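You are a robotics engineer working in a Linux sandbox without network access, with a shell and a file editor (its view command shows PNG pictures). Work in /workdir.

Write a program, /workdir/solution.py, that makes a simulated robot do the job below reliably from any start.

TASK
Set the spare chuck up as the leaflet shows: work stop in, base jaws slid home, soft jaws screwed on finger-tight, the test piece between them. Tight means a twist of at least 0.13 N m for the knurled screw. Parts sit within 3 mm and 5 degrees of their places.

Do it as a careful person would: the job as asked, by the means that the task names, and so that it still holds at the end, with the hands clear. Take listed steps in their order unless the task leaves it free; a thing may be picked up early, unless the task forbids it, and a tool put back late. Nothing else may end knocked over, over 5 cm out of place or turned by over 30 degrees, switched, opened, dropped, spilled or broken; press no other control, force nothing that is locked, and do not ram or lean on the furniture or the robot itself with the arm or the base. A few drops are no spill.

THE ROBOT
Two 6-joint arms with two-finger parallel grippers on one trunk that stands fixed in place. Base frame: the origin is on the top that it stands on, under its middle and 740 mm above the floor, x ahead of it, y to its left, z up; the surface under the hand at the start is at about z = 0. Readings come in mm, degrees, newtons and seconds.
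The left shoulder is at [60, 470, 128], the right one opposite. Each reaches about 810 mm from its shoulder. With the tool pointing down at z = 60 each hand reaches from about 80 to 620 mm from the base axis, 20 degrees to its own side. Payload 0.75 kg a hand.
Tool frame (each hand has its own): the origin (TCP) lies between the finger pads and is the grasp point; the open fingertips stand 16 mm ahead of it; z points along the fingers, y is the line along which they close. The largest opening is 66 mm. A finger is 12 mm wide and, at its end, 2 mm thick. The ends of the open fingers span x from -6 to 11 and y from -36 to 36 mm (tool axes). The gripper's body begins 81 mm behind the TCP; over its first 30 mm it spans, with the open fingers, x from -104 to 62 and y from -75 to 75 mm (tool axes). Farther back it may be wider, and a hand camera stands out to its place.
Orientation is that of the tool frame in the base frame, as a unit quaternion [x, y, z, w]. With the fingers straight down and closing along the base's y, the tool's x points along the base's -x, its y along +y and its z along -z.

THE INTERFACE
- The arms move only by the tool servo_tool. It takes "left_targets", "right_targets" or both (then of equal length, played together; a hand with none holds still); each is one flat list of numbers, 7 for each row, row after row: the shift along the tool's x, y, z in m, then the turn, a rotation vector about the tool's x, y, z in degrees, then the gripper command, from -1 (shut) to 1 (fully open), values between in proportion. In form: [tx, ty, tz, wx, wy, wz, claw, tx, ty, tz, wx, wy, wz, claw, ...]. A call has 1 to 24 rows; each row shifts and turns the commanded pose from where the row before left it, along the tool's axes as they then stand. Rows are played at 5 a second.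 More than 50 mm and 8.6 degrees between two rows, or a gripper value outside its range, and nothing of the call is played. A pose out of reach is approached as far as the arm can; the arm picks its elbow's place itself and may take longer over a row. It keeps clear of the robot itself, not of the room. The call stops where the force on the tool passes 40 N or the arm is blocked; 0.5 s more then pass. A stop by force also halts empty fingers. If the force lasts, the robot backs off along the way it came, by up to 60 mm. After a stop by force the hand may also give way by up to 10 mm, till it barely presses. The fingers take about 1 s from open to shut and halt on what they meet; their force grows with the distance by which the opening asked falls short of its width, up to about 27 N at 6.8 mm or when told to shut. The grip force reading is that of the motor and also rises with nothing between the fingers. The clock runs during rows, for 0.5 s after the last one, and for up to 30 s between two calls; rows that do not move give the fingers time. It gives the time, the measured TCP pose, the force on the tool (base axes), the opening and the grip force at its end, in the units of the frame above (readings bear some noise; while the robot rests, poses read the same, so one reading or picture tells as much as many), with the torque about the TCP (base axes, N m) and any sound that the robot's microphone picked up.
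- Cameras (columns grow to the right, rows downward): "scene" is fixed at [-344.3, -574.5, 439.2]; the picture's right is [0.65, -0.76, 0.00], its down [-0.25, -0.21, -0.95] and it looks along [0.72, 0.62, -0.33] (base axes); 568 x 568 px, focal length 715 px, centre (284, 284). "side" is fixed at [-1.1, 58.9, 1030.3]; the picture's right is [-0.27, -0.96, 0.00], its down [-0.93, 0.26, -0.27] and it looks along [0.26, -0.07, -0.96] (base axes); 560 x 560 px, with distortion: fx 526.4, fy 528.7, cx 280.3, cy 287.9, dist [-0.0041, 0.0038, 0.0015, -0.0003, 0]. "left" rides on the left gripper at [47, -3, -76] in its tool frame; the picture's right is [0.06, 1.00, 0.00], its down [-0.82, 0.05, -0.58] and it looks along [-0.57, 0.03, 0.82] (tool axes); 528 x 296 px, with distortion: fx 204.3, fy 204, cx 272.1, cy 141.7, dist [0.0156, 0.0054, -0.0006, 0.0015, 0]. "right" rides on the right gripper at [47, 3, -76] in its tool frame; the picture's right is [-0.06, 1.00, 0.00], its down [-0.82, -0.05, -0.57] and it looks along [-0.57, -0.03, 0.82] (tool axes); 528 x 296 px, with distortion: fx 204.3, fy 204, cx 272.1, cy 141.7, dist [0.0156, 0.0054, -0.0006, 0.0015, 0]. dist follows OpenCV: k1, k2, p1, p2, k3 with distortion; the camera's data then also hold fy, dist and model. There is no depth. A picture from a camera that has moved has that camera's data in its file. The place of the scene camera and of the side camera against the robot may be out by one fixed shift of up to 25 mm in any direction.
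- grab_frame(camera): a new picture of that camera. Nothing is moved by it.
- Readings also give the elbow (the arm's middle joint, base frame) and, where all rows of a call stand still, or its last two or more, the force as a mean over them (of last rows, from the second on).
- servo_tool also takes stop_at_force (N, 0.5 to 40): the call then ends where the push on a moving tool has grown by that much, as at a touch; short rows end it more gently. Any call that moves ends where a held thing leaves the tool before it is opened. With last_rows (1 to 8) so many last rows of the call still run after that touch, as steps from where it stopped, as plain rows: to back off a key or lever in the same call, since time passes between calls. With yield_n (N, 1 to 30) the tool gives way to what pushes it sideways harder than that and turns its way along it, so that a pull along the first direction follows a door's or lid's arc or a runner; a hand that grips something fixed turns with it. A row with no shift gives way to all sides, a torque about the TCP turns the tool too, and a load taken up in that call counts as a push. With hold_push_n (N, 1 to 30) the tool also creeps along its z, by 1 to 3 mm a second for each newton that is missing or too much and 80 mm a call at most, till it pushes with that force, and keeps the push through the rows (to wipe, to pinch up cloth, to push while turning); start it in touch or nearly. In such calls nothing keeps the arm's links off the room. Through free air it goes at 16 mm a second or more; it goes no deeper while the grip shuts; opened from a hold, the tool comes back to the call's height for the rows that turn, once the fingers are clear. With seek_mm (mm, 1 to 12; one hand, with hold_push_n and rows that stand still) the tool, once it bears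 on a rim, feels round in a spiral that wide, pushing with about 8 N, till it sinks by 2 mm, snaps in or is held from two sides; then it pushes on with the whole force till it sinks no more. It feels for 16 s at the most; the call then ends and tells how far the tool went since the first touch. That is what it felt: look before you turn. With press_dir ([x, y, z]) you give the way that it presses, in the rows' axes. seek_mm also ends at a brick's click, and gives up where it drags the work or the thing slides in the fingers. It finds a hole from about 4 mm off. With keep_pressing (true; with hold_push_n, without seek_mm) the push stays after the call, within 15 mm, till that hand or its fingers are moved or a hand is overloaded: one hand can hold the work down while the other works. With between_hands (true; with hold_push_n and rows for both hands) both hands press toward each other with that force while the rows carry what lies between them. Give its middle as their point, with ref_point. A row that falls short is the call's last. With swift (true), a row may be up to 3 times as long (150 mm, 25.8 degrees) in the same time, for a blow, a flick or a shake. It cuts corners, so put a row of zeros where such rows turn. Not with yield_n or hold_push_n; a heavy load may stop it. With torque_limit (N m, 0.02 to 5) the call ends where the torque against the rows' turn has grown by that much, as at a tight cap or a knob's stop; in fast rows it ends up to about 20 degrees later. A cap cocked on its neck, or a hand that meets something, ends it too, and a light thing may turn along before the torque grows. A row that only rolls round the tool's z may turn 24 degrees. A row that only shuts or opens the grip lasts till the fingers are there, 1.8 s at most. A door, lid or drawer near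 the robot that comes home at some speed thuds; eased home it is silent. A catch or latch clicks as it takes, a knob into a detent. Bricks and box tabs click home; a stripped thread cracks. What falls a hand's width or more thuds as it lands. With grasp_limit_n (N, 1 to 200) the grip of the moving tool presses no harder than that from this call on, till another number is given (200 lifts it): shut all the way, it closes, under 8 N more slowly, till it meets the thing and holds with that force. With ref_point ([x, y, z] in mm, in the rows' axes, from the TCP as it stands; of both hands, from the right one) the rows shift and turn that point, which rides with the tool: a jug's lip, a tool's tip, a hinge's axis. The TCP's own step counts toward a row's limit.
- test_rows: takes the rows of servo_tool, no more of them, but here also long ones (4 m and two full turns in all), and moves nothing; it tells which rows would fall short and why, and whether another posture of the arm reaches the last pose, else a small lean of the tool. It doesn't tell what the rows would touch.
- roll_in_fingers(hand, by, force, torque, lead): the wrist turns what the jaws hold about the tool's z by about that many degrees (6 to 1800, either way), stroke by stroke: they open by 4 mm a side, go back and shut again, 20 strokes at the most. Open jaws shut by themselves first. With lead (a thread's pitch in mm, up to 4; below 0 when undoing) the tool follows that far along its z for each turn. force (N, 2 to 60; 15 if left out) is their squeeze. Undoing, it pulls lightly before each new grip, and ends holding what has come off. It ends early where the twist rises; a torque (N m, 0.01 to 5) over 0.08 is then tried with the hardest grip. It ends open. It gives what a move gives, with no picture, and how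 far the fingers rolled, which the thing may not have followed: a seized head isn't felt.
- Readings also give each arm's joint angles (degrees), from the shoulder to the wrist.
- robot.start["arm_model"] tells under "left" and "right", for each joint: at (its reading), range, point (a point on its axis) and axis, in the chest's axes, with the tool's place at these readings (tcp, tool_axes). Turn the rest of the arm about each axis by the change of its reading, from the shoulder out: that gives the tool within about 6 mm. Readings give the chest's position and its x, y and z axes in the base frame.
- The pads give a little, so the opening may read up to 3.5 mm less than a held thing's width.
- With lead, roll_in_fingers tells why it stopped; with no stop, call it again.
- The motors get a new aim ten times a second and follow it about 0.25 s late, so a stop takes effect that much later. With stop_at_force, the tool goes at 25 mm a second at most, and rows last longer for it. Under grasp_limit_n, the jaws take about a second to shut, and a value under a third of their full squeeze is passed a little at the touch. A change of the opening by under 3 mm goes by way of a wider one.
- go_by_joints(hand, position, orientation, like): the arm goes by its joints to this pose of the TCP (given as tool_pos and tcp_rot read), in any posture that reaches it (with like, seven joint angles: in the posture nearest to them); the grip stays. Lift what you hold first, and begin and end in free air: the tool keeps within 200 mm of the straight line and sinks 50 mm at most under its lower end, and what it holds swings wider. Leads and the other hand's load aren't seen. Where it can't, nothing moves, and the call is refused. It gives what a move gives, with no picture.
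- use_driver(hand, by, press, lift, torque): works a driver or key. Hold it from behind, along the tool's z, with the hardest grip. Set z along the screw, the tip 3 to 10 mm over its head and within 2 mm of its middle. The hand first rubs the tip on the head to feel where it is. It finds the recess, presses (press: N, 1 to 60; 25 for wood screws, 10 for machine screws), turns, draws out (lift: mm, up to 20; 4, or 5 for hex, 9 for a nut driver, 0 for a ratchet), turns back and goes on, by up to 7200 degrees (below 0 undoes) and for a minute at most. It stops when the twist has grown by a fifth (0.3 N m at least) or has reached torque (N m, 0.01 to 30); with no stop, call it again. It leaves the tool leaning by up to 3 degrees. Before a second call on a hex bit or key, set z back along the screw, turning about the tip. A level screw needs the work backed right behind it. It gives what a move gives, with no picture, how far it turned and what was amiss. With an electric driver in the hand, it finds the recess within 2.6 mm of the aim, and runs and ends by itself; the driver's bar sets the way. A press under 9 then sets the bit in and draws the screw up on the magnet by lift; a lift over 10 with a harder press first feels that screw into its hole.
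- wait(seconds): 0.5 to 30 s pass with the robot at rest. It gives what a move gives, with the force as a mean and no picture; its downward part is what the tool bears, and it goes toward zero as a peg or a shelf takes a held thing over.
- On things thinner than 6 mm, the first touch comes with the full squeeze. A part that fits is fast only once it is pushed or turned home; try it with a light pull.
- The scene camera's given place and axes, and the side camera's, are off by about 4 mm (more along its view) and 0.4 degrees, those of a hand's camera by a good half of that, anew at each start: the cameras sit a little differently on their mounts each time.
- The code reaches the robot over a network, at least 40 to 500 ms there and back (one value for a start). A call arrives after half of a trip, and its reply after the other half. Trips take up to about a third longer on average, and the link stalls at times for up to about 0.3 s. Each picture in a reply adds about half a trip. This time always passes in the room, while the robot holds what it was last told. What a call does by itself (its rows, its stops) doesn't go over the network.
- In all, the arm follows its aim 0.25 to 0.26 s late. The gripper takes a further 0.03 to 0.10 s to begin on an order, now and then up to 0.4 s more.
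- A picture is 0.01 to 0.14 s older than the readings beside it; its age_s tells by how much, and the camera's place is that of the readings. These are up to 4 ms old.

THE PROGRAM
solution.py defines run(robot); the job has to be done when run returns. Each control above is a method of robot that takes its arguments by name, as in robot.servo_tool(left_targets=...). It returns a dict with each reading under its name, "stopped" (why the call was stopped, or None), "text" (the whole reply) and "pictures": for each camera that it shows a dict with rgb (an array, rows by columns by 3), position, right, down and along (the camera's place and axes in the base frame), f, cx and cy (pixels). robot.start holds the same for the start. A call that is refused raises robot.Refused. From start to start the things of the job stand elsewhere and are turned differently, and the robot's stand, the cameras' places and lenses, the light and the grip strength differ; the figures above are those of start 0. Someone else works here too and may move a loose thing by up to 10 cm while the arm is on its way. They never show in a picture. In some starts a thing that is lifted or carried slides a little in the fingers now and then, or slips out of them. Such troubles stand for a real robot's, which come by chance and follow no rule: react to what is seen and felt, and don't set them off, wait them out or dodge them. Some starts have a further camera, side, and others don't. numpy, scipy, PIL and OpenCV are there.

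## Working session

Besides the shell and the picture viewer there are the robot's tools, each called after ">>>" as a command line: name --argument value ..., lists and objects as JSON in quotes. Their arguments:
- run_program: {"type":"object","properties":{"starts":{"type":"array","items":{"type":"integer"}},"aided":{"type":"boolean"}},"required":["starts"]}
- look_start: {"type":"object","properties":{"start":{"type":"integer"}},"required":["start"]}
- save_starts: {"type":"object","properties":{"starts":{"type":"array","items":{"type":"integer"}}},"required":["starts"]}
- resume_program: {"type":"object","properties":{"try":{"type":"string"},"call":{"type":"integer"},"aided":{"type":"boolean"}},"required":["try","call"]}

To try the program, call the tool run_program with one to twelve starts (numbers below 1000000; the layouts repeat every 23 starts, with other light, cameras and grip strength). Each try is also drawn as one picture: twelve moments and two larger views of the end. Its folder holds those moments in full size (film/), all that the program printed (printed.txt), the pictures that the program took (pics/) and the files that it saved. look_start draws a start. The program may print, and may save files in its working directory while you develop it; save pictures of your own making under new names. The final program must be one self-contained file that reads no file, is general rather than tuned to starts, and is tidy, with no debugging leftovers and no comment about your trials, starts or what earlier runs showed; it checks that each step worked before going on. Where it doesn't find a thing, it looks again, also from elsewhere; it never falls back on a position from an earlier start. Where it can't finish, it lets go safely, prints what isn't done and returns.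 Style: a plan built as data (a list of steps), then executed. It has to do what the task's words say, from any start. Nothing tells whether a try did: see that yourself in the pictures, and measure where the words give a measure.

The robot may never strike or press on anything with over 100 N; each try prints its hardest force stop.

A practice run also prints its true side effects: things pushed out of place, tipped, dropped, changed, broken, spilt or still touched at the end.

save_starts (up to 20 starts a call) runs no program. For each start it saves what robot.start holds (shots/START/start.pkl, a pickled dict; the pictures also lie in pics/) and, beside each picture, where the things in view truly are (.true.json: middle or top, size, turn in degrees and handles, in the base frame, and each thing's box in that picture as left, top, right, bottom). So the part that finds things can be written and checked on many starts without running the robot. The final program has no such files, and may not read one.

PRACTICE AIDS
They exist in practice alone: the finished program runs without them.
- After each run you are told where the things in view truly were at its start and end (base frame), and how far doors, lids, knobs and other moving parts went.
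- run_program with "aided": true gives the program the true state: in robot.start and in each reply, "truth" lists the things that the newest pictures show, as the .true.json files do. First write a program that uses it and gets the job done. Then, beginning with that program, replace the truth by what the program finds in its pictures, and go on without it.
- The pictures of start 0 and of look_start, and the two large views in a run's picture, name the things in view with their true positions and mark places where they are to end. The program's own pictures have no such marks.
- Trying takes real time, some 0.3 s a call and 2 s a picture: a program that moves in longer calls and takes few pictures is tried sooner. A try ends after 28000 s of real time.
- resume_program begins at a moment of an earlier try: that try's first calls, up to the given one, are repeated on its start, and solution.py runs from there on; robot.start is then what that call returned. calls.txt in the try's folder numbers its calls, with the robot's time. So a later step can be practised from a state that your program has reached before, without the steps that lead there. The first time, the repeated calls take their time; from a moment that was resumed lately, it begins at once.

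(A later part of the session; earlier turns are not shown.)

```bash
cd /workdir && cat src/a_geo.py src/b_shape.py src/c_models.py
```

```text
from collections import namedtuple
from contextlib import suppress
from itertools import product

import cv2
import numpy as np
from scipy.spatial import ConvexHull
from scipy.spatial.transform import Rotation


class Setback(Exception):
    """A step has gone wrong; another try may mend it."""


# ---------------------------------------------------------------- geometry
# Lengths are in mm, angles in degrees, poses are 4 x 4 matrices.

def frame(turn=None, place=(0, 0, 0)):
    pose = np.eye(4)
    if turn is not None:
        pose[:3, :3] = turn
    pose[:3, 3] = place
    return pose


def shift(x=0.0, y=0.0, z=0.0):
    return frame(place=(x, y, z))


def rot(x=0.0, y=0.0, z=0.0):
    """The pose that turns by a rotation vector."""
    return frame(cv2.Rodrigues(np.radians([x, y, z]).astype(float))[0])


def inv(pose):
    return frame(pose[:3, :3].T, -pose[:3, :3].T @ pose[:3, 3])


def apply(pose, points):
    return np.asarray(points, float) @ pose[:3, :3].T + pose[:3, 3]


def nudged(pose, step):
    """The pose shifted by step[:3] and turned by step[3:], along its own axes."""
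    return pose @ shift(*step[:3]) @ rot(*step[3:])


def gap(a, b):
    """The step that nudges pose a into pose b."""
    between = inv(a) @ b
    return np.r_[between[:3, 3], Rotation.from_matrix(between[:3, :3]).as_rotvec(degrees=True)]


def carried(a, b):
    """The matrix that turns a small nudge of pose a into that of pose b, when the two move as one."""
    between = inv(b) @ a
    turn = between[:3, :3]
    return np.block([[turn, np.radians(np.cross(between[:3, 3], turn.T).T)], [np.zeros((3, 3)), turn]])


def spread(*errors):
    """The covariance of independent errors."""
    return np.diag(np.square(np.array(errors, float)))


def unit(v):
    return v / np.maximum(np.linalg.norm(v, axis=-1, keepdims=True), 1e-9)


def norm(v):
    return np.linalg.norm(v, axis=-1)


def bearing(v):
    return float(np.degrees(np.arctan2(v[1], v[0])))


def wrapped(angle):
    return (angle + 180) % 360 - 180


def tilt(pose):
    return float(np.degrees(np.arccos(np.clip(pose[2, 2], -1, 1))))


# ---------------------------------------------------------------- shapes

class Shape:
    """A thing as a camera sees it: points along its edges, and the solids that hide them."""

    def __init__(self, step=1.5):
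        self.step = step
        self.points, self.ways, self.signs = np.zeros((0, 3)), np.zeros((0, 3)), np.zeros(0)
        self.solids, self.rounds = [], []

    def edge(self, points, ways, sign):
        """With sign 1 the left of the edge, seen from outside, is the brighter side; 0 leaves it open."""
        self.points = np.vstack([self.points, points])
        self.ways = np.vstack([self.ways, np.broadcast_to(ways, points.shape)])
        self.signs = np.r_[self.signs, np.broadcast_to(sign, len(points))]

    def spaced(self, length):
        count = max(2, round(length / self.step))
        return (np.arange(count) + 0.5) / count

    def lines(self, corners, closed=False, sign=0):
        corners = np.array(corners, float)
        for a, b in zip(corners if closed else corners[:-1], np.roll(corners, -1, 0)):
            way = unit(b - a)
            a, b = a + 0.6 * way, b - 0.6 * way
            self.edge(a + self.spaced(norm(b - a))[:, None] * (b - a), way, sign)

    def arc(self, x, y, z, radius, start=0, end=360, sign=0):
        angle = np.radians(start + (end - start) * self.spaced(np.radians(end - start) * max(radius, 4)))
        c, s = np.cos(angle), np.sin(angle)
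        self.edge(np.c_[x + radius * c, y + radius * s, z + 0 * c], np.c_[-s, c, 0 * c], sign)

    def prism(self, sides, z0, z1):
        """An upright convex solid; a side is the bearing of its normal and its distance from the origin."""
        angle, distance = np.array(sides, float).T
        walls = np.c_[np.cos(np.radians(angle)), np.sin(np.radians(angle)), 0 * angle, -distance]
        self.solids.append(np.vstack([walls, [0, 0, 1, -z1], [0, 0, -1, z0]]))

    def block(self, x0, x1, y0, y1, z0, z1):
        self.prism([(0, x1), (90, y1), (180, -x0), (270, -y0)], z0, z1)

    def cylinder(self, x, radius, z0, z1, outlined=True):
        self.prism([(a, 0.992 * radius + x * np.cos(np.radians(a))) for a in range(0, 360, 15)], z0, z1)
        if outlined:
            self.rounds.append((x, radius, z0 + (z1 - z0) * self.spaced(z1 - z0)))

    def extrusion(self, outline, depth):
        """The edges of a flat outline that is drawn out by the vector depth."""
        outline = np.array(outline, float)
        self.lines(outline, True)
        self.lines(outline + depth, True)
        for corner in outline:
            self.lines([corner, corner + depth])

    def add(self, other, pose):
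        self.edge(apply(pose, other.points), other.ways @ pose[:3, :3].T, other.signs)
        self.solids += [planes @ inv(pose) for planes in other.solids]

    def clearance(self, points):
        """How near the nearest of the points comes to the solids."""
        return min((points @ planes[:, :3].T + planes[:, 3]).max(1).min() for planes in self.solids)

    def hides(self, points, eye, margin):
        """Which points lie in or behind the solids, grown by margin, as seen from eye."""
        hidden = np.zeros(len(points), bool)
        for planes in self.solids:
            at_point = points @ planes[:, :3].T + planes[:, 3] - margin
            slope = eye @ planes[:, :3].T + planes[:, 3] - margin - at_point
            cut = -at_point / np.where(np.abs(slope) < 1e-9, 1e-9, slope)
            hidden |= np.where(slope < 0, cut, 0).max(1, initial=0) < np.where(slope < 0, 1, cut).min(1, initial=1)
        return hidden

    def seen_from(self, eye):
        """Points, directions and signs of the edges and round outlines in sight of eye."""
        points, ways, signs = [self.points], [self.ways], [self.signs]
        for x, radius, heights in self.rounds:
            toward = eye[:2] - (x, 0)
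            if norm(toward) > 1.05 * radius:
                for side in (-1, 1):
                    angle = np.arctan2(toward[1], toward[0]) + side * np.arccos(radius / norm(toward))
                    foot = (x + radius * np.cos(angle), radius * np.sin(angle))
                    points.append(np.c_[np.tile(foot, (len(heights), 1)), heights])
                    ways.append(np.tile((0.0, 0, 1), (len(heights), 1)))
                    signs.append(0 * heights)
        points, ways, signs = np.vstack(points), np.vstack(ways), np.concatenate(signs)
        shown = ~self.hides(points, eye, -0.15)
        return points[shown], ways[shown], signs[shown]


class Toppled:
    """A shape that lies at a pose in a new frame."""

    def __init__(self, shape, pose):
        self.shape, self.pose, self.back = shape, pose, inv(pose)

    def clearance(self, points):
        return self.shape.clearance(apply(self.back, points))

    def hides(self, points, eye, margin):
        return self.shape.hides(apply(self.back, points), apply(self.back, eye), margin)

    def seen_from(self, eye):
        points, ways, signs = self.shape.seen_from(apply(self.back, eye))
        return apply(self.pose, points), ways @ self.pose[:3, :3].T, signs
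# ---------------------------------------------------------------- the things of the job
# Each has its origin in the middle of its foot. The -x end of a jaw faces the chuck's axis.

CHUCK_RADIUS, CHUCK_TOP, SLOT_FLOOR = 80.0, 70.0, 48.3
SLOTS = (180, 60, -60)
BASE_TOP, BASE_HOME, THREAD_X, PINS = 33.8, 60.0, 3.0, 7.2
SOFT_LOW, SOFT_TOP, SOFT_HOLE_X = 13.9, 29.85, 5.3
SHANK, SCREW_TOP, LEAD = 19.0, 41.0, 1.5
SPIGOT, STOP_TOP, RING_TOP = 18.0, 33.7, 48.0
HOLDER_TOP, HOLDER_PITCH = 24.0, 50.0
FINGER_EDGE = np.array([(19.13, 23.91, -35), (8.71, 0.77, 17.57), (-0.99, 0.12, 15.93), (-19.01, 5.01, -35)])
FINGER_HUMP = np.array([(30.6, 5, -50.6), (30.6, 15, -50.6)])


def chuck_shape():
    rim, hub, wall, rib, top = CHUCK_RADIUS, 29.9, 10.5, 7.5, CHUCK_TOP
    rim_gap, hub_gap = np.degrees(np.arcsin([wall / rim, wall / hub]))
    third = Shape(2.5)
    third.arc(0, 0, top, rim, rim_gap + 1, 119 - rim_gap)
    third.arc(0, 0, top, hub, 3 - hub_gap, hub_gap - 3)
    third.arc(0, 0, SLOT_FLOOR, rim, 1 - rim_gap, rim_gap - 1)
    third.prism([(-90, -wall), (210, -wall)] + [(a, rim - 0.25) for a in range(12, 109, 8)], SLOT_FLOOR - 1, top)
    profile = [(hub, wall, top), (rim, wall, top), (rim, wall, 61.5), (rim, rib, 61.5), (rim, rib, 58.4),
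               (rim, wall, 58.4), (rim, wall, SLOT_FLOOR)]
    for side in (-1, 1):
        for line in (profile, [(hub, rib, 61.5), (rim, rib, 61.5)]):
            third.lines([(np.sqrt(r * r - y * y), side * y, z) for r, y, z in line])
        third.arc(46.24, side * 41.66, top, 6.54, sign=-1)
    shape = Shape(2.5)
    for slot in SLOTS:
        shape.add(third, rot(z=slot))
    shape.arc(0, 0, top, 20.43)
    shape.cylinder(0, hub, SLOT_FLOOR - 1, top, outlined=False)
    shape.cylinder(0, rim, 12, SLOT_FLOOR, outlined=False)
    shape.block(-100, 100, -100, 100, 0, 12)
    return shape


def base_shape():
    shape = Shape()
    half = [(9.93, 0.2), (9.93, 9.5), (6.5, 9.5), (6.5, 14.6), (9.93, 14.6), (9.93, BASE_TOP)]
    shape.extrusion([(-30.8, y, z) for y, z in half] + [(-30.8, -y, z) for y, z in half[::-1]], (61.6, 0, 0))
    for y, z0, z1 in ((9.93, 0.2, 9.5), (6.5, 1, 20), (9.93, 14.6, BASE_TOP)):
        shape.block(-30.8, 30.8, -y, y, z0, z1)
    shape.step = 1.0
    shape.arc(THREAD_X, 0, BASE_TOP, 4.85)
    shape.lines([(-4.55, -4.25, BASE_TOP), (-4.55, 4.25, BASE_TOP), (-17.4, 0, BASE_TOP)], True, 1)
    for x in (-22, 22):
        shape.cylinder(x, 2.9, BASE_TOP, 39.3)
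        shape.arc(x, 0, 39.6, 2.9)
    return shape


def soft_shape():
    shape = Shape()
    side = [(-31.45, 0.2), (31.45, 0.2), (31.45, SOFT_LOW), (-12, SOFT_LOW), (-12, SOFT_TOP), (-31.45, SOFT_TOP)]
    shape.extrusion([(x, -12.05, z) for x, z in side], (0, 24.1, 0))
    shape.block(-31.45, 31.45, -12.05, 12.05, 0.2, SOFT_LOW)
    shape.block(-31.45, -12, -12.05, 12.05, 0.2, SOFT_TOP)
    shape.step = 1.0
    shape.arc(SOFT_HOLE_X, 0, SOFT_LOW, 5.38, sign=-1)
    shape.arc(24.37, 0, SOFT_LOW, 3.1, sign=-1)
    return shape


def stop_shape():
    shape = Shape()
    for z, radius in ((STOP_TOP, 23.7), (SPIGOT + 0.2, 23.7), (0.7, 19.3)):
        shape.arc(0, 0, z, radius)
    shape.cylinder(0, 23.8, SPIGOT + 0.2, STOP_TOP - 0.3)
    shape.cylinder(0, 19.4, 1.2, SPIGOT + 1)
    return shape


def ring_shape():
    shape = Shape()
    shape.arc(0, 0, 46.9, 26.55)
    shape.arc(0, 0, 47.0, 20.0, sign=-1)
    shape.arc(0, 0, 1.0, 26.5)
    shape.cylinder(0, 26.5, 1.0, 46.9)
    return shape


def screw_shape():
    shape = Shape(1.0)
    shape.arc(0, 0, SCREW_TOP, 8.75)
    shape.arc(0, 0, SCREW_TOP, 3.8)
    shape.arc(0, 0, SHANK + 0.2, 8.9)
    shape.cylinder(0, 8.9, SHANK + 0.2, SCREW_TOP - 0.3)
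    shape.cylinder(0, 4.7, 1.0, SHANK + 1)
    shape.arc(0, 0, 0.7, 4.7)
    return shape


def holder_shape():
    shape = Shape(2.5)
    shape.extrusion([(-75, -20, 0.3), (75, -20, 0.3), (75, 20, 0.3), (-75, 20, 0.3)], (0, 0, HOLDER_TOP - 0.5))
    shape.block(-75, 75, -20, 20, 0.3, HOLDER_TOP - 0.2)
    return shape


def finger_points(points, side, opening):
    return (points + (0, opening / 2, 0)) * (1, side, 1)


def fingers_shape(opening):
    shape = Shape()
    for side in (-1, 1):
        shape.lines(finger_points(FINGER_EDGE, side, opening), sign=-side)
    return shape


def mast_shape():
    shape = Shape()
    for radius, top in ((50, 38), (36, 55), (32, 90), (20, 400)):
        shape.cylinder(0, radius, 0, top, outlined=False)
    return shape


def hand_points(opening):
    """Points all over the fingers and the hand's body, in the tool's frame."""
    def grid(xs, ys, zs):
        return np.stack(np.meshgrid(xs, ys, zs), -1).reshape(-1, 3)

    points = [grid(np.linspace(-30, 30, 4), np.linspace(-66, 66, 9), (-66, -95)),
              grid((45, 62), (-14, 14), (-68, -90)),
              grid(np.linspace(-104, -44, 5), (-27, -9, 9, 27), (-81, -130)),
              grid((-35, 0, 35), (-35, 0, 35), (-130, -165, -200))]
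    for up in (0, 5, 10, 16, 24, 34, 46, 60):
        level = grid(np.linspace(-1 - 0.35 * up, 8.7 + 0.2 * up, 3), np.linspace(0, 2 + 0.44 * up, 3), 16.8 - up)
        points += [finger_points(level, side, opening) for side in (-1, 1)]
    return np.vstack(points)


def corners(kind):
    return np.array([(x, y, z) for x in (-0.5, 0.5) for y in (-0.5, 0.5) for z in (0, 1)]) * kind.size


def toppled(kind, turn, hold):
    """A kind of thing that has fallen over by a quarter turn."""
    box = apply(turn, corners(kind))
    pose = shift(*-box.mean(0)[:2], -box[:, 2].min()) @ turn
    return Kind(kind.name, Toppled(kind.shape, pose), tuple(np.ptp(box, axis=0)), False, hold, kind)


# size: length, width and height; hold: the x at which the fingers take it, and from which z down to which;
# righted: what a quarter turn back makes of a toppled thing.
Kind = namedtuple("Kind", "name shape size round hold righted", defaults=[None, None])
CHUCK = Kind("chuck", chuck_shape(), (200, 200, CHUCK_TOP), False)
MAST = Kind("mast", mast_shape(), (100, 100, 400), True)
HOLDER = Kind("screw holder", holder_shape(), (150, 40, HOLDER_TOP), False)
STOP = Kind("work stop", stop_shape(), (48, 48, STOP_TOP), True, (0, STOP_TOP, 21.5))
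BASE = Kind("base jaw", base_shape(), (62, 20, BASE_TOP), False, (0, BASE_TOP, 24))
SOFT = Kind("soft jaw", soft_shape(), (63, 24, SOFT_TOP), False, (-9, SOFT_LOW + 4, 3))
SCREW = Kind("knurled screw", screw_shape(), (18, 18, SCREW_TOP), True, (0, SCREW_TOP, 22.5))
RING = Kind("test piece", ring_shape(), (53, 53, RING_TOP), True, (0, RING_TOP, 30))
BASE_ON_END = [toppled(BASE, rot(y=way * 90), (0, 38, 24)) for way in (1, -1)]
SOFT_ON_END = toppled(SOFT, rot(y=-90), (2, 34, 24))
STANDING = [STOP, BASE, SOFT, HOLDER, RING]
TOPPLED = [toppled(SCREW, rot(y=90), (12, 18, 2.5)), toppled(RING, rot(y=90), (4, 34, 18)), SOFT_ON_END, *BASE_ON_END,
           *[toppled(SOFT_ON_END, rot(y=90) @ rot(z=side), (-17, 22, 5)) for side in (90, -90)],
           *[toppled(BASE_ON_END[0], rot(y=90) @ rot(z=side), (3, 20, 3)) for side in (90, -90)]]
STOCK = {STOP.name: 1, BASE.name: 3, SOFT.name: 3, HOLDER.name: 1, SCREW.name: 3, RING.name: 1}
```

```bash
cd /workdir && cat src/d_view.py src/e_arm.py
```

```text
# ---------------------------------------------------------------- pictures

class View:
    """A picture with its lens, its colour gradients and the mask of the pixels that show the room."""

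    def __init__(self, picture):
        self.focal = np.array([picture["f"], picture.get("fy", picture["f"])], float)
        self.centre = np.array([picture["cx"], picture["cy"]], float)
        self.dist = np.array(picture.get("dist", np.zeros(5)), float)
        turn = np.array([picture["right"], picture["down"], picture["along"]]).T
        self.pose = frame(Rotation.from_matrix(turn).as_matrix(), picture["position"])
        self.rgb = cv2.GaussianBlur(np.asarray(picture["rgb"], np.float32), (0, 0), 0.6)
        self.grad = gradients(self.rgb)
        self.free = np.zeros(self.rgb.shape[:2], np.uint8)
        self.free[3:-3, 3:-3] = 1

    def project(self, points):
        """Pixels of points in the camera's frame."""
        flat = np.clip(points[..., :2] / np.maximum(points[..., 2:], 1e-3), -4, 4)
        x, y = flat[..., 0], flat[..., 1]
        r = x * x + y * y
        k1, k2, p1, p2, k3 = self.dist
        swell = 1 + r * (k1 + r * (k2 + r * k3))
        return self.centre + self.focal * np.stack([x * swell + 2 * p1 * x * y + p2 * (r + 2 * x * x),
                                                    y * swell + 2 * p2 * x * y + p1 * (r + 2 * y * y)], -1)

    def rays(self, pixels):
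        """Directions, in the camera's frame, of the rays through pixels."""
        lens = np.array([[self.focal[0], 0, self.centre[0]], [0, self.focal[1], self.centre[1]], [0, 0, 1]])
        flat = cv2.undistortPoints(np.array(pixels, float).reshape(-1, 1, 2), lens, self.dist)[:, 0]
        return np.c_[flat, np.ones(len(flat))]

    def shows(self, pixels):
        return sample(self.free, pixels, cv2.INTER_NEAREST) > 0

    def mask_fingers(self, tool, opening):
        mask = np.zeros_like(self.free)
        for side in (-1, 1):
            edge = finger_points(np.vstack([FINGER_EDGE, FINGER_HUMP]), side, opening)
            back, tip, heel, inner, hump, beyond = self.project(apply(tool, edge))
            root = heel + 500 * unit(inner - heel)
            for corners in ([tip, heel, root, tip + 900 * unit(back - tip)],
                            [hump, hump + 900 * unit(beyond - hump), root]):
                cv2.fillPoly(mask, [np.rint(corners).astype(np.int32)], 1)
        self.free[cv2.dilate(mask, np.ones((7, 7), np.uint8)) > 0] = 0

    def outline(self, shape, pose, blockers=()):
        """Points, pixels, normals and signs of the edges in sight; poses are in the camera's frame."""
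        points, ways, signs = shape.seen_from(inv(pose)[:3, 3])
        spots = apply(pose, points)
        pixels = self.project(spots)
        along = self.project(spots + 0.1 * ways @ pose[:3, :3].T) - pixels
        keep = self.shows(pixels) & (spots[:, 2] > 15) & (norm(along) * spots[:, 2] > 0.025 * self.focal[0])
        for other, place in blockers:
            back = inv(place)
            keep[keep] = ~other.hides(apply(back, spots[keep]), back[:3, 3], 1.0)
        along = unit(along[keep])
        return points[keep], pixels[keep], np.c_[along[:, 1], -along[:, 0]], signs[keep]

    def edges_near(self, pixels, normals, signs, reach):
        """How far along its normal each pixel is from the likeliest edge, and that edge's strength."""
        steps = np.arange(-np.ceil(reach) - 0.5, np.ceil(reach) + 0.6, 0.5)
        ways = np.c_[-normals[:, 1], normals[:, 0]]
        spots = (pixels[:, None, None] + steps[:, None, None] * normals[:, None, None]
                 + np.array([-1.0, 0, 1])[:, None] * ways[:, None, None])
        gx, gy = (sample(g, spots).mean(2) for g in self.grad)
        across = gx * normals[:, :1, None] + gy * normals[:, 1:, None]
        strength = norm(across)
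        before, here, after = strength[:, :-2], strength[:, 1:-1], strength[:, 2:]
        peak = (here >= before) & (here > after) & (here > 2.5)
        peak &= here > 1.7 * norm(gx * ways[:, :1, None] + gy * ways[:, 1:, None])[:, 1:-1]
        peak &= signs[:, None] * across.sum(2)[:, 1:-1] >= 0
        merit = peak * here / (here + 15) * np.exp(-(steps[1:-1] / reach) ** 2)
        best = np.arange(len(pixels)), merit.argmax(1)
        bend = np.minimum(before[best] - 2 * here[best] + after[best], -1e-6)
        offset = steps[1:-1][best[1]] + np.clip(0.25 * (before[best] - after[best]) / bend, -0.5, 0.5)
        return offset, here[best] * peak[best]

    def fit(self, shape, prior, doubt, start=None, blockers=(), reaches=(5, 3.5, 2.5, 1.5, 1.5)):
        """Pull a shape onto the picture's edges; doubt is the covariance of the prior, in the shape's axes."""
        pose = prior if start is None else start
        stiffness = np.linalg.inv(doubt)
        for reach in reaches:
            points, pixels, normals, signs = self.outline(shape, pose, blockers)
            if len(points) < 12:
                return Fit(pose, 0.0, 0, np.zeros((6, 6)))
            offset, strength = self.edges_near(pixels, normals, signs, reach)
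            found = pixels + offset[:, None] * normals
            for _ in range(3):
                now = self.project(apply(pose, points))
                miss = ((found - now) * normals).sum(1)
                slope = np.stack([((self.project(apply(pose @ probe, points)) - now) * normals).sum(1)
                                  for probe in PROBES], 1) / PROBE
                scale = 0.3 * reach
                weight = strength / (strength + 8) / (scale ** 2 + miss ** 2) / 3
                known = slope.T @ (weight[:, None] * slope)
                pull = slope.T @ (weight * miss) + stiffness @ gap(pose, prior)
                pose = nudged(pose, np.linalg.solve(known + stiffness, pull))
        hits = (strength > 0) & (np.abs(miss) < 0.7)
        return Fit(pose, float(hits.mean()), int(hits.sum()), known)

    def search(self, shape, poses, reach, blockers=(), keep=3):
        """Slide each pose over the picture by up to reach pixels; gives the best matches, the best first."""
        maps = cv2.copyMakeBorder(grain(self.grad, self.free), *[reach] * 4, cv2.BORDER_CONSTANT)
        windows = np.lib.stride_tricks.sliding_window_view(maps, (2 * reach + 1,) * 2, (0, 1))
        matches = []
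        for pose in poses:
            points, pixels, normals, _ = self.outline(shape, pose, blockers)
            if len(points) < 12:
                continue
            some = slice(None, None, 1 + len(points) // 250)
            (col, row), (nx, ny) = np.rint(pixels[some]).astype(int).T, normals[some].T
            blend = np.c_[nx * nx - ny * ny, 2 * nx * ny].astype(np.float32)
            score = np.tensordot(blend, windows[row, col], 2) / (len(col) + 10)
            down, right = np.unravel_index(score.argmax(), score.shape)
            middle = apply(pose, points.mean(0))
            moved = self.rays(self.project(middle) + (right - reach, down - reach))[0] * middle[2]
            matches.append((score.max(), shift(*(moved - middle)) @ pose))
        return [pose for _, pose in sorted(matches, key=lambda match: -match[0])[:keep]]

    def from_above(self, height):
        """The grain of the picture as laid on a level plane, in a grid of cells round the camera."""
        cells = np.stack(np.meshgrid(CELLS + self.pose[0, 3], CELLS + self.pose[1, 3], height), -1)[:, :, 0]
        pixels = self.project(apply(inv(self.pose), cells))
        return grain(gradients(sample(self.rgb, pixels)), self.shows(pixels))

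    def spots(self, shape, turns, keep=5):
        """The poses on the table at which the top edges of a shape match the picture best, the best first."""
        points, ways, _ = shape.seen_from(np.array([0, 0, 500.0]))
        levels = np.rint(points[:, 2] / 12)
        scores = np.zeros((len(turns), len(CELLS), len(CELLS)), np.float32)
        half = int(norm(points[:, :2]).max() / CELL) + 1
        for level in np.unique(levels):
            some = levels == level
            maps = self.from_above(np.median(points[some, 2]))
            for score, turn in zip(scores, turns):
                col, row, _ = np.rint(apply(rot(z=turn), points[some]) / CELL).astype(int).T + half
                nx, ny, _ = apply(rot(z=turn + 90), ways[some]).T
                for k, blend in enumerate((nx * nx - ny * ny, 2 * nx * ny)):
                    stencil = np.zeros((2 * half + 1,) * 2, np.float32)
                    np.add.at(stencil, (row, col), blend / len(points))
                    score += cv2.filter2D(maps[..., k], -1, stencil, borderType=cv2.BORDER_CONSTANT)
        best = scores.max(0)
        peaks = np.argwhere((best == cv2.dilate(best, np.ones((13, 13)))) & (best > 0.17))
        return [shift(*CELLS[[col, row]] + self.pose[:2, 3]) @ rot(z=turns[scores[:, row, col].argmax()])
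                for row, col in sorted(peaks, key=lambda peak: -best[tuple(peak)])[:keep]]


CELL = 2.0
CELLS = np.arange(-340, 340, CELL)
Fit = namedtuple("Fit", "pose share hits known")
PROBE = 0.01
PROBES = [nudged(np.eye(4), step) for step in PROBE * np.eye(6)]


def best_of(fits):
    return max(fits, key=lambda fit: fit.share, default=Fit(np.eye(4), 0.0, 0, None))


def sample(image, pixels, how=cv2.INTER_CUBIC):
    grid = np.asarray(pixels, np.float32).reshape(len(pixels), -1, 2)
    return cv2.remap(image, grid, None, how).reshape(pixels.shape[:-1] + image.shape[2:])


def gradients(image):
    return [cv2.Scharr(image, -1, 1 - k, k, scale=1 / 32) for k in (0, 1)]


def grain(grad, free):
    """Two maps whose blend by the doubled angle of a normal tells how well an edge there agrees with it."""
    gx, gy = grad
    maps = np.dstack([(gx * gx - gy * gy).sum(2), 2 * (gx * gy).sum(2)])
    maps *= (free / (norm(maps) + 60))[..., None]
    return cv2.GaussianBlur(maps.astype(np.float32), (0, 0), 1.2)


# ---------------------------------------------------------------- the arms

SHOULDERS = {"left": (60, 470, 128), "right": (60, -470, 128)}
MOUNTS = {"left": shift(47.04, -2.85, -75.69) @ rot(-28.07, -26.44, 83.63),
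          "right": shift(47.02, 2.94, -75.89) @ rot(-26.85, -28.52, 90.23)}
UPPER_ARM, FOREARM, HAND = np.array([59.55, 0, 300]), 300.0, 199.8
LINKS = [shift(), shift(), shift(*UPPER_ARM), shift(z=FOREARM), shift(), shift(z=HAND)]
AXES = (2, 1, 1, 2, 1, 2)
LOWEST, HIGHEST = np.array([[-150, -100, 12, -120, 10, -174], [150, 69, 170, 120, 125, 174]])
STIFFNESS = np.radians([170e3, 400e3, 640e3, 90e3, 150e3, 50e3])  # N mm for each degree
LEARNING = np.array([0.1, 0.5, 0.25, 0.1, 0.1, 0.1])
BUILD_DOUBT = spread(25, 25, 10, 0.7, 0.7, 2, 0.5, 1.5, 1.5, 3, 3, 3, 0.5, 0.3, 0.7, 0.2, 0.2, 0.2)
ROW_SHIFT, ROW_TURN, ROW_ROLL, ROWS = 45.0, 8.2, 23.0, 24
WIDEST = 66.0


class Linkage:
    """An arm's geometry, with errors in its foot, joints and camera that sightings of the chuck bring out."""

    def __init__(self, side, reserve):
        self.foot, self.mount = shift(*SHOULDERS[side]), MOUNTS[side]
        self.reach = norm(UPPER_ARM) + FOREARM - reserve
        self.errors, self.doubt, self.trim = np.zeros(18), BUILD_DOUBT, np.eye(4)
        self.sightings = []

    def frames(self, joints):
        """The poses of the foot, the six joints (the last of which is the tool) and the camera."""
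        poses = [self.trim @ nudged(self.foot, self.errors[:6])]
        for link, axis, angle in zip(LINKS, AXES, joints + self.errors[6:12]):
            poses.append(poses[-1] @ link @ rot(*angle * np.eye(3)[axis]))
        return poses + [nudged(poses[-1], self.errors[12:]) @ self.mount]

    def tool(self, joints):
        return self.frames(joints)[-2]

    def solve(self, tool):
        """The joints for a pose; where it is too far off, the tool leans to get there."""
        tool = inv(self.trim @ nudged(self.foot, self.errors[:6])) @ tool
        place, upper = tool[:3, 3], norm(UPPER_ARM)
        lean = max(0.0, arccos(tool[:3, 2] @ unit(place)) - corner(norm(place), HAND, self.reach))
        tool = rot(*lean * unit(np.cross(tool[:3, 2], place))) @ tool
        wrist = place - HAND * tool[:3, 2]
        span, crook = min(norm(wrist), self.reach), arccos(UPPER_ARM[2] / upper)
        shoulder = arccos(unit(wrist)[2]) - corner(upper, span, FOREARM) - crook
        elbow = 180 - corner(upper, FOREARM, span) + crook
        rest = inv(rot(z=bearing(wrist)) @ rot(y=shoulder + elbow)) @ tool
        joints = (bearing(wrist), shoulder, elbow,
                  bearing(rest[:2, 2]), arccos(rest[2, 2]), bearing((-rest[2, 0], rest[2, 1])))
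        return wrapped(joints - self.errors[6:12])

    def slack(self, tool):
        """How much farther the wrist could be stretched out from this pose."""
        return self.reach - norm(apply(inv(self.trim @ nudged(self.foot, self.errors[:6])) @ tool, (0, 0, -HAND)))

    def slopes(self, joints, pose):
        """How a pose that rides with the camera moves with each of the errors."""
        poses = self.frames(joints)
        return np.column_stack([carried(poses[0], pose)]
                               + [carried(joint, pose)[:, 3 + axis] for joint, axis in zip(poses[1:], AXES)]
                               + [carried(poses[-2], pose)])

    def doubt_at(self, joints, pose):
        slopes = self.slopes(joints, pose)
        return slopes @ self.doubt @ slopes.T + spread(0.6, 0.6, 0.6, 0.15, 0.15, 0.15)

    def learn(self, joints, fit, chuck):
        """Take in that the camera, at these joints, saw the chuck as the fit says."""
        weight = np.linalg.solve(np.eye(6) + fit.known @ spread(0.25, 0.25, 0.3, 0.08, 0.08, 0.08), fit.known)
        self.sightings.append((joints, fit.pose, weight))
        self.trim = np.eye(4)
        for _ in range(4 if len(self.sightings) < 8 else 1):
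            known = np.linalg.inv(BUILD_DOUBT)
            pull = -known @ self.errors
            for angles, seen, weight in self.sightings:
                seems = self.frames(angles)[-1] @ seen
                slopes, miss = self.slopes(angles, seems), gap(seems, chuck)
                known += slopes.T @ weight @ slopes
                pull += slopes.T @ weight @ miss
            self.doubt = np.linalg.inv(known)
            self.errors = self.errors + self.doubt @ pull
        self.trim = chuck @ inv(self.frames(joints)[-1] @ fit.pose)


class Arm:
    """Moves one arm in the room's frame, making up for the sag and friction of its joints."""

    def __init__(self, robot, side):
        self.robot, self.side = robot, side
        self.drawn, self.built = Linkage(side, 0), Linkage(side, 3.3)
        self.aim, self.claw, self.sag = None, 1.0, np.zeros(6)
        self.held = self.grasp = self.width = self.halt = None
        self.mount_gaps, self.load_seen = [], False
        self.read(robot.start)
        self.bias = self.tool_behind(View(robot.start["pictures"][side]))[:3, 3] - self.reading("tool_pos")

    def reading(self, name):
        return np.array(self.reply[f"{self.side}_{name}"], float)

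    def read(self, reply):
        self.reply = reply
        turn = Rotation.from_quat(self.reading("tcp_rot")).as_matrix()
        self.joints = self.drawn.solve(frame(turn, self.reading("tool_pos")))
        self.opening = float(self.reading("opening"))

    @property
    def tool(self):
        return self.built.tool(self.joints)

    @property
    def load(self):
        return self.tool @ self.grasp

    def grips(self):
        return -4.5 < self.opening - self.width < 2

    def tool_behind(self, view):
        return view.pose @ inv(self.drawn.mount)

    def picture(self):
        """A new view from the hand's camera, with the fingers masked out."""
        view = View(self.robot.grab_frame(camera=self.side)["pictures"][self.side])
        self.joints = self.drawn.solve(shift(*-self.bias) @ self.tool_behind(view))
        if len(self.mount_gaps) < 5 and self.opening > WIDEST - 2:
            self.find_mount(view)
        view.mask_fingers(inv(self.built.mount), self.opening)
        view.pose = self.built.frames(self.joints)[-1]
        return view

    def find_mount(self, view):
        """Tell from the outline of the open fingers where the camera truly sits."""
        drawn, fingers = inv(self.drawn.mount), fingers_shape(WIDEST)
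        fit = max((view.fit(fingers, drawn, spread(2, 2, 2.5, 0.2, 0.2, 0.2), reaches=first + (7, 5, 3, 2, 1.5))
                   for first in ((), (14, 10))), key=lambda fit: fit.share)
        if fit.share > 0.5:
            self.mount_gaps.append(gap(drawn, fit.pose))
            self.built.mount = inv(nudged(drawn, np.median(self.mount_gaps, 0)))

    def droop(self, joints):
        """By how much the joints hang behind their aim, and how far friction holds them either side of that."""
        out = norm((self.drawn.tool(joints) - self.drawn.foot)[:2, 3])
        return (self.sag + (0, -0.003 * out, -0.3, 0, 0, 0),
                np.array([0.16, 0.3 + 0.0018 * out, 0.35, 0.17, 0.24, 0.2]))

    def take_aim(self):
        """Rows count from the commanded pose: make that a known one, where the arm stands."""
        aim = np.clip(self.joints + self.droop(self.joints)[0], LOWEST, HIGHEST)
        pose = self.drawn.tool(aim)
        try:
            self.read(self.robot.go_by_joints(hand=self.side, position=pose[:3, 3].tolist(),
                                              orientation=Rotation.from_matrix(pose[:3, :3]).as_quat().tolist()))
        except self.robot.Refused:
            pass
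        self.aim = aim

    def play(self, aims, rest=0, **options):
        """Send the aim through these joints; tells whether it got to their end."""
        rows, pose = [], self.drawn.tool(self.aim)
        for aim in np.clip(aims, LOWEST, HIGHEST):
            while True:
                ahead = aim
                while (size := row_size(step := gap(pose, self.drawn.tool(ahead)))) > 1:
                    ahead = self.aim + (ahead - self.aim) / (size + 0.02)
                rows.append(np.round([*step[:3] / 1000, *step[3:], self.claw], 8))
                pose, self.aim = nudged(pose, step), ahead
                if ahead is aim:
                    break
        rows += [[0] * 6 + [self.claw]] * rest
        for first in range(0, len(rows), ROWS):
            targets = {f"{self.side}_targets": np.ravel(rows[first:first + ROWS]).tolist()}
            self.read(self.robot.servo_tool(**targets, **options))
            self.halt = self.reply["stopped"]
            if self.halt:
                self.take_aim()
            if self.held and not self.grips():
                raise Setback(f"the {self.held.kind.name} has slipped from the fingers")
            if self.halt:
                return False
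        return True

    def follow(self, path, **options):
        """Lead the joints along a path, each ahead of its friction."""
        aims, way = [], np.zeros(6)
        for before, joints in zip([self.joints, *path], path):
            way = np.clip(way + (joints - before) / 0.1, -1, 1)
            droop, friction = self.droop(joints)
            aims.append(joints + droop + way * friction)
        return self.play(aims, **options)

    def pushing(self, tool, force):
        """The joints to ask for so that the tool, at this pose, pushes with the force."""
        joints = self.built.solve(tool)
        levers = np.degrees(self.built.slopes(joints, frame(place=tool[:3, 3]))[:3, 6:12])
        return joints + np.asarray(force, float) @ levers / STIFFNESS

    def line(self, goal, pace, force=(0, 0, 0)):
        """Joints along the straight way to a pose, pace mm apart."""
        start = self.tool
        step = gap(start, goal)
        count = int(max(norm(step[:3]) / pace, norm(step[3:]) / 6)) + 1
        return [self.pushing(nudged(start, step * (k + 1) / count), force) for k in range(count)]

    def run(self, path):
        """Follow a path through free air."""
        if not self.follow(path, rest=1):
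            raise Setback(f"the {self.side} arm was stopped: {self.halt}")
        self.sag += LEARNING * np.clip(np.clip(path[-1], LOWEST, HIGHEST) - self.joints, -1, 1)

    def move(self, goal, pace=12.0):
        self.run(self.line(goal, pace))

    def settle(self, goal, across, upright, pace=7.0):
        """Move until the tool stands within so many mm of the goal, across and in height."""
        for _ in range(4):
            miss = (goal - self.tool)[:3, 3]
            if norm(miss[:2]) < across and abs(miss[2]) < upright and norm(gap(self.tool, goal)[3:]) < 1:
                break
            self.move(goal, pace)

    def press(self, goal, force, pace=2.0, **options):
        """Move toward a pose that something may stand in the way of."""
        return self.follow(self.line(goal, pace, force), rest=1, **options)

    def stir(self, goal, force, offsets):
        """Keep pressing toward a pose while sliding through small offsets from it."""
        return self.follow([self.pushing(shift(*offset) @ goal, force + 1.5 * unit(offset))
                            for offset in [*offsets, np.zeros(3)]], rest=1)

    def roll(self, angle, pace=ROW_ROLL, **options):
        """Turn the last joint alone, pace degrees in each row."""
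        turns = np.linspace(0, angle, int(abs(angle) / pace) + 2)[1:]
        return abs(angle) < 1 or self.play(self.aim + turns[:, None] * np.eye(6)[5], **options)

    def part_fingers(self, opening):
        """Ask for an opening from the next move on."""
        self.claw = 2 * opening / WIDEST - 1

    def grip(self, opening):
        self.part_fingers(opening)
        self.play([self.aim])


def row_size(step):
    if norm(step[:5]) < 1e-8:
        return abs(step[5]) / ROW_ROLL
    return max(norm(step[:3]) / ROW_SHIFT, norm(step[3:]) / ROW_TURN)


def arccos(value):
    return float(np.degrees(np.arccos(np.clip(value, -1, 1))))


def corner(a, b, opposite):
    """The angle between the sides a and b of a triangle."""
    return arccos((a * a + b * b - opposite * opposite) / (2 * a * b))
```

```bash
cd /workdir && cat src/f_bench.py src/g_find.py
```

```text
# ---------------------------------------------------------------- what is where

DOWN = rot(y=180)
ON_TABLE = spread(8, 8, 0.3, 0.1, 0.1, 8)
IN_PLACE = spread(2, 2, 0.5, 0.3, 0.3, 2)
IN_FINGERS = spread(1.5, 0.4, 1.5, 0.6, 2.5, 0.6)
SLID_IN_FINGERS = spread(8, 0.5, 8, 0.8, 20, 0.8)
PADS = shift(3, 0, 10)
WIDE_REACHES = (8, 6, 5, 3.5, 2.5, 1.5, 1.5)


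class Thing:
    def __init__(self, kind, pose):
        self.kind, self.pose, self.origin, self.fitted = kind, pose, pose, False

    @property
    def middle(self):
        return apply(self.pose, (0, 0, self.kind.size[2] / 2))


class Bench:
    """The arms and the things before them: keeps track of the things and takes the hands safely among them."""

    def __init__(self, robot):
        self.robot = robot
        self.arms = [Arm(robot, side) for side in SHOULDERS]
        self.mast, self.chuck = Thing(MAST, np.eye(4)), None
        self.things = [self.mast]

    def blockers(self, view, thing):
        return [(other.kind.shape, inv(view.pose) @ other.pose) for other in self.things
                if other is not thing and norm(other.middle - thing.middle) < 170]

    def look(self, arm):
        """Take a picture, and tell from it where the hand is by the chuck and how the load lies in the hand."""
        view = arm.picture()
        if arm.held:
            self.see_load(arm, view)
        if norm(self.chuck.middle - view.pose[:3, 3]) < 260:
            fit = view.fit(CHUCK.shape, inv(view.pose) @ self.chuck.pose,
                           arm.built.doubt_at(arm.joints, self.chuck.pose), blockers=self.blockers(view, self.chuck))
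            if fit.share > 0.45 and fit.hits > 25:
                arm.built.learn(arm.joints, fit, self.chuck.pose)
                view.pose = arm.built.frames(arm.joints)[-1]
        return view

    def see_load(self, arm, view):
        back, shape = inv(view.pose) @ arm.tool, arm.held.kind.shape
        prior, carry = back @ arm.grasp, carried(PADS, arm.grasp)
        fit = view.fit(shape, prior, carry @ IN_FINGERS @ carry.T, reaches=(7, 5, 3.5, 2.5, 1.5, 1.5))
        if fit.share < 0.66:
            guesses = [back @ PADS @ shift(z=slip) @ rot(y=swing) @ inv(PADS) @ arm.grasp
                       for slip in (-4, 0, 4, 8) for swing in range(-32, 33, 4)]
            fit = best_of([fit] + [view.fit(shape, prior, carry @ SLID_IN_FINGERS @ carry.T, start, (), WIDE_REACHES)
                                   for start in view.search(shape, guesses, 22, keep=6)])
        arm.load_seen = fit.share > 0.42
        if arm.load_seen:
            arm.grasp = inv(back) @ fit.pose
        arm.held.pose = arm.load

    def match(self, arm, view, thing, doubt, reach):
        """The best fit of a thing within reach pixels of where it is thought to be."""
        shape, blockers, fits = thing.kind.shape, self.blockers(view, thing), []
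        for turn in (0, 180) if thing.kind is BASE else (0,):
            pose = thing.pose @ rot(z=turn)
            prior, leeway = inv(view.pose) @ pose, doubt + arm.built.doubt_at(arm.joints, pose)
            starts = [prior] + (view.search(shape, [prior], reach, blockers) if reach else [])
            fits += [view.fit(shape, prior, leeway, start, blockers) for start in starts]
        return best_of(fits)

    def measure(self, arm, thing, doubt):
        """Bring a thing's pose up to date from a new picture; tells whether it was there."""
        view = self.look(arm)
        fit = self.match(arm, view, thing, doubt, 20)
        if fit.share > 0.45:
            thing.pose = view.pose @ fit.pose
        return fit.share > 0.45

    def clearance(self, points, but=None):
        return min(thing.kind.shape.clearance(apply(inv(thing.pose), points))
                   for thing in self.things if thing is not but)

    def outlook(self, arm, target, distance, roll=0):
        """A pose from which the hand's camera looks at a point, as steeply as the arm allows."""
        toward = shift(*target) @ rot(z=bearing(target - arm.built.foot[:3, 3]))
        for slant in (15, 25, 5, 35, 45, 55):
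            tool = toward @ rot(y=-slant) @ DOWN @ shift(z=-distance) @ rot(z=90 + roll) @ inv(arm.built.mount)
            joints = arm.built.solve(tool)
            if arm.built.slack(tool) > 5 and (LOWEST < joints).all() and (joints < HIGHEST).all():
                break
        return tool

    def raised(self, arm, tool):
        """The pose, lifted until hand and load pass over all that stands on the table."""
        points = hand_points(arm.opening)
        if arm.held:
            points = np.vstack([points, apply(arm.grasp, corners(arm.held.kind))])
        level = max([CHUCK_TOP] + [thing.pose[2, 3] + thing.kind.size[2] for thing in self.things if thing.fitted])
        return shift(z=max(0, level + 24 - apply(tool, points)[:, 2].min())) @ tool

    def travel(self, arm, goal):
        """Go up, across and down to a pose; near the mast, swing out to turn the wrist."""
        if arm.aim is None:
            arm.take_aim()
        start, end = (arm.built.solve(self.raised(arm, pose)) for pose in (arm.tool, goal))
        route, hand = [start, end], hand_points(WIDEST)
        room = [MAST.shape.clearance(apply(inv(self.mast.pose) @ arm.built.tool(joints), hand))
                for joints in np.linspace(start, end, 25)]
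        if min(room) < min(20, room[0], room[-1]):
            wide = (start + end) / 2
            wide[0] = np.clip(wide[0], -65, 65)
            route[1:1] = [np.r_[wide[:5], start[5]], np.r_[wide[:5], end[5]]]
        over = self.raised(arm, goal)[2, 3] - goal[2, 3]
        arm.run(route + [arm.built.solve(shift(z=z) @ goal) for z in np.arange(0, over, 15)[::-1]])

    def park(self, arm):
        x, y, _ = SHOULDERS[arm.side]
        rest = shift(x + 220, 0.85 * y, 230) @ DOWN
        if norm(gap(arm.tool, rest)[:3]) > 30:
            self.travel(arm, rest)

    def make_way(self, arm):
        for other in self.arms:
            if other is not arm:
                self.park(other)


# ---------------------------------------------------------------- finding things

WORKSPACE = np.array([260.0, 30, CHUCK_TOP])
# Each sweep gives the hand's x, the ys at which it looks, and whether it looks inward (1) or outward (-1).
SWEEPS = [(270, (460, 380, 300, 220, 140, 60, -60, -140, -220, -300, -380), 1),
          (210, (500, 420, 340, 260, 180, 100, -100, -180, -260, -340, -420, -500), 1),
          (290, (400, 300, 200, 100, 10, -100, -200, -300, -400), -1)]


class Scout:
    """Finds the chuck, tunes the arms on it, and finds the parts that lie about."""

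    def __init__(self, bench):
        self.bench = bench
        self.kinds, self.hint = STANDING, max(SWEEPS[0][1])

    def overviews(self):
        bench = self.bench
        for camera in ("scene", "side"):
            if camera in bench.robot.start["pictures"]:
                yield View(bench.robot.start["pictures"][camera])
        for arm in bench.arms:
            bench.make_way(arm)
            for roll in (0, 70, -70):
                bench.travel(arm, bench.outlook(arm, WORKSPACE, 300, roll))
                yield arm.picture()

    def find_chuck(self):
        bench = self.bench
        for view in self.overviews():
            guesses = [inv(view.pose) @ shift(*WORKSPACE[:2] + (x, y)) for x in (-90, 0, 90) for y in (-80, 0, 80)]
            fit = best_of(view.fit(CHUCK.shape, pose, spread(30, 30, 30, 1, 1, 10), reaches=WIDE_REACHES)
                          for pose in view.search(CHUCK.shape, guesses, 50))
            if fit.share > 0.4:
                bench.chuck = Thing(CHUCK, set_down(view, fit.pose, CHUCK_TOP))
                bench.things = [bench.mast, bench.chuck]
                if all(self.calibrate(arm) for arm in bench.arms[::-1]):
                    over = bench.chuck.pose @ shift(z=CHUCK_TOP) @ DOWN
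                    offsets = [(over - arm.drawn.tool(arm.built.solve(over)))[:2, 3] for arm in bench.arms]
                    bench.mast.pose = shift(*np.mean(offsets, 0))
                    return
        raise Setback("the chuck can't be found")

    def calibrate(self, arm):
        """Learn an arm's errors from views of the chuck; tells whether it was seen."""
        bench, chuck = self.bench, self.bench.chuck.pose
        bench.make_way(arm)
        for distance, roll in ((270, 0), (190, 70), (190, -70)):
            bench.travel(arm, bench.outlook(arm, apply(chuck, (0, 0, CHUCK_TOP)), distance, roll))
            view = arm.picture()
            prior, doubt = inv(view.pose) @ chuck, arm.built.doubt_at(arm.joints, chuck)
            guesses = [prior @ shift(z=z) @ rot(z=turn) for z in (-10, 0, 10) for turn in range(-12, 13, 6)]
            fit = best_of(view.fit(CHUCK.shape, prior, doubt, start, (), WIDE_REACHES)
                          for start in view.search(CHUCK.shape, guesses, 70))
            if fit.share > 0.5:
                if not any(other.built.sightings for other in bench.arms):
                    chuck[:] = shift(*(view.pose @ fit.pose)[:2, 3]) @ rot(z=bearing(chuck[:, 0]))
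                arm.built.learn(arm.joints, fit, chuck)
            if not arm.built.sightings:
                return False
        return True

    def lose(self, thing):
        """Forget where a part is; a screw may have been moved along with its holder."""
        kin = (SCREW, HOLDER) if thing.kind is SCREW else ()
        self.bench.things = [other for other in self.bench.things
                             if other is not thing and (other.fitted or not any(other.kind is kind for kind in kin))]
        self.kinds, self.hint = STANDING + TOPPLED, thing.pose[1, 3]

    def loose(self, kind):
        """A part of this kind that isn't in the chuck yet."""
        def at_hand():
            return [thing for thing in self.bench.things if thing.kind.name == kind.name and not thing.fitted]

        if self.hint is not None or not at_hand():
            self.survey()
        if not at_hand():
            raise Setback(f"no {kind.name} can be found")
        return min(at_hand(), key=lambda thing: norm(thing.middle - self.bench.chuck.middle))

    def survey(self):
        """Sweep the hands' cameras over the table until no part is missing."""
        bench, hint, self.hint = self.bench, self.hint or 0, None
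        glimpses, found = [], []
        for x, ys, way in SWEEPS:
            for y in sorted(ys, key=lambda y: (y * hint < 0, abs(y - way * np.sign(y) * 40 - hint))):
                if missing(bench.things + found):
                    arm = bench.arms[y < 0]
                    bench.make_way(arm)
                    arm.part_fingers(WIDEST)
                    bench.travel(arm, shift(x, y, 210) @ rot(z=-90 * way * np.sign(y)) @ DOWN)
                    view = arm.picture()
                    for kind in self.kinds:
                        if kind.name in missing(bench.things):
                            glimpses += self.scan(arm, view, kind)
                    found = self.sift(glimpses)
        bench.things += found

    def scan(self, arm, view, kind, guesses=None):
        """The things of a kind that a picture seems to show, each with the weight of the evidence."""
        glimpses = []
        for guess in guesses or view.spots(kind.shape, [0] if kind.round else range(0, 360, 6)):
            thing = Thing(kind, guess)
            if not any(overlap(thing, other) for other in self.bench.things):
                fit = self.bench.match(arm, view, thing, ON_TABLE, 0)
                whole = len(kind.shape.seen_from(inv(fit.pose)[:3, 3])[0])
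                weight = min(fit.share, fit.hits / (0.85 * whole)) - 0.42
                if weight > 0:
                    thing.pose = set_down(view, fit.pose, kind.size[2], guess[2, 3])
                    glimpses.append((weight, thing))
                if kind is HOLDER and fit.share > 0.5:
                    holes = [view.pose @ fit.pose @ shift(k * HOLDER_PITCH) for k in (-1, 0, 1)]
                    glimpses += self.scan(arm, view, SCREW, [shift(*hole[:2, 3], HOLDER_TOP - SHANK) for hole in holes])
        return glimpses

    def sift(self, glimpses):
        """The best attested things that there is room and stock for."""
        def evidence(thing):
            return sum(weight for weight, other in glimpses
                       if other.kind is thing.kind and norm(other.middle - thing.middle) < 8)

        found = []
        for _, thing in sorted(glimpses, key=lambda glimpse: -glimpse[0] - evidence(glimpse[1])):
            known = self.bench.things + found
            if (evidence(thing) > 0.2 and thing.kind.name in missing(known)
                    and not any(overlap(thing, other) for other in known)):
                found.append(thing)
        return found


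def missing(things):
    return [name for name, count in STOCK.items() if sum(thing.kind.name == name for thing in things) < count]


def overlap(thing, other):
    if {thing.kind.name, other.kind.name} == {SCREW.name, HOLDER.name}:
        return False
    middle = apply(inv(other.pose), thing.middle)
    return (np.abs(middle) < np.array(other.kind.size) / 2 + 5)[:2].all()


def set_down(view, pose, height, floor=0.0):
    """The upright pose on a floor that shows its point at this height on the same ray as the pose does."""
    eye, pose = view.pose[:3, 3], view.pose @ pose
    ray = apply(pose, (0, 0, height)) - eye
    return shift(*(eye + ray * (floor + height - eye[2]) / ray[2])[:2], floor) @ rot(z=bearing(pose[:, 0]))
```

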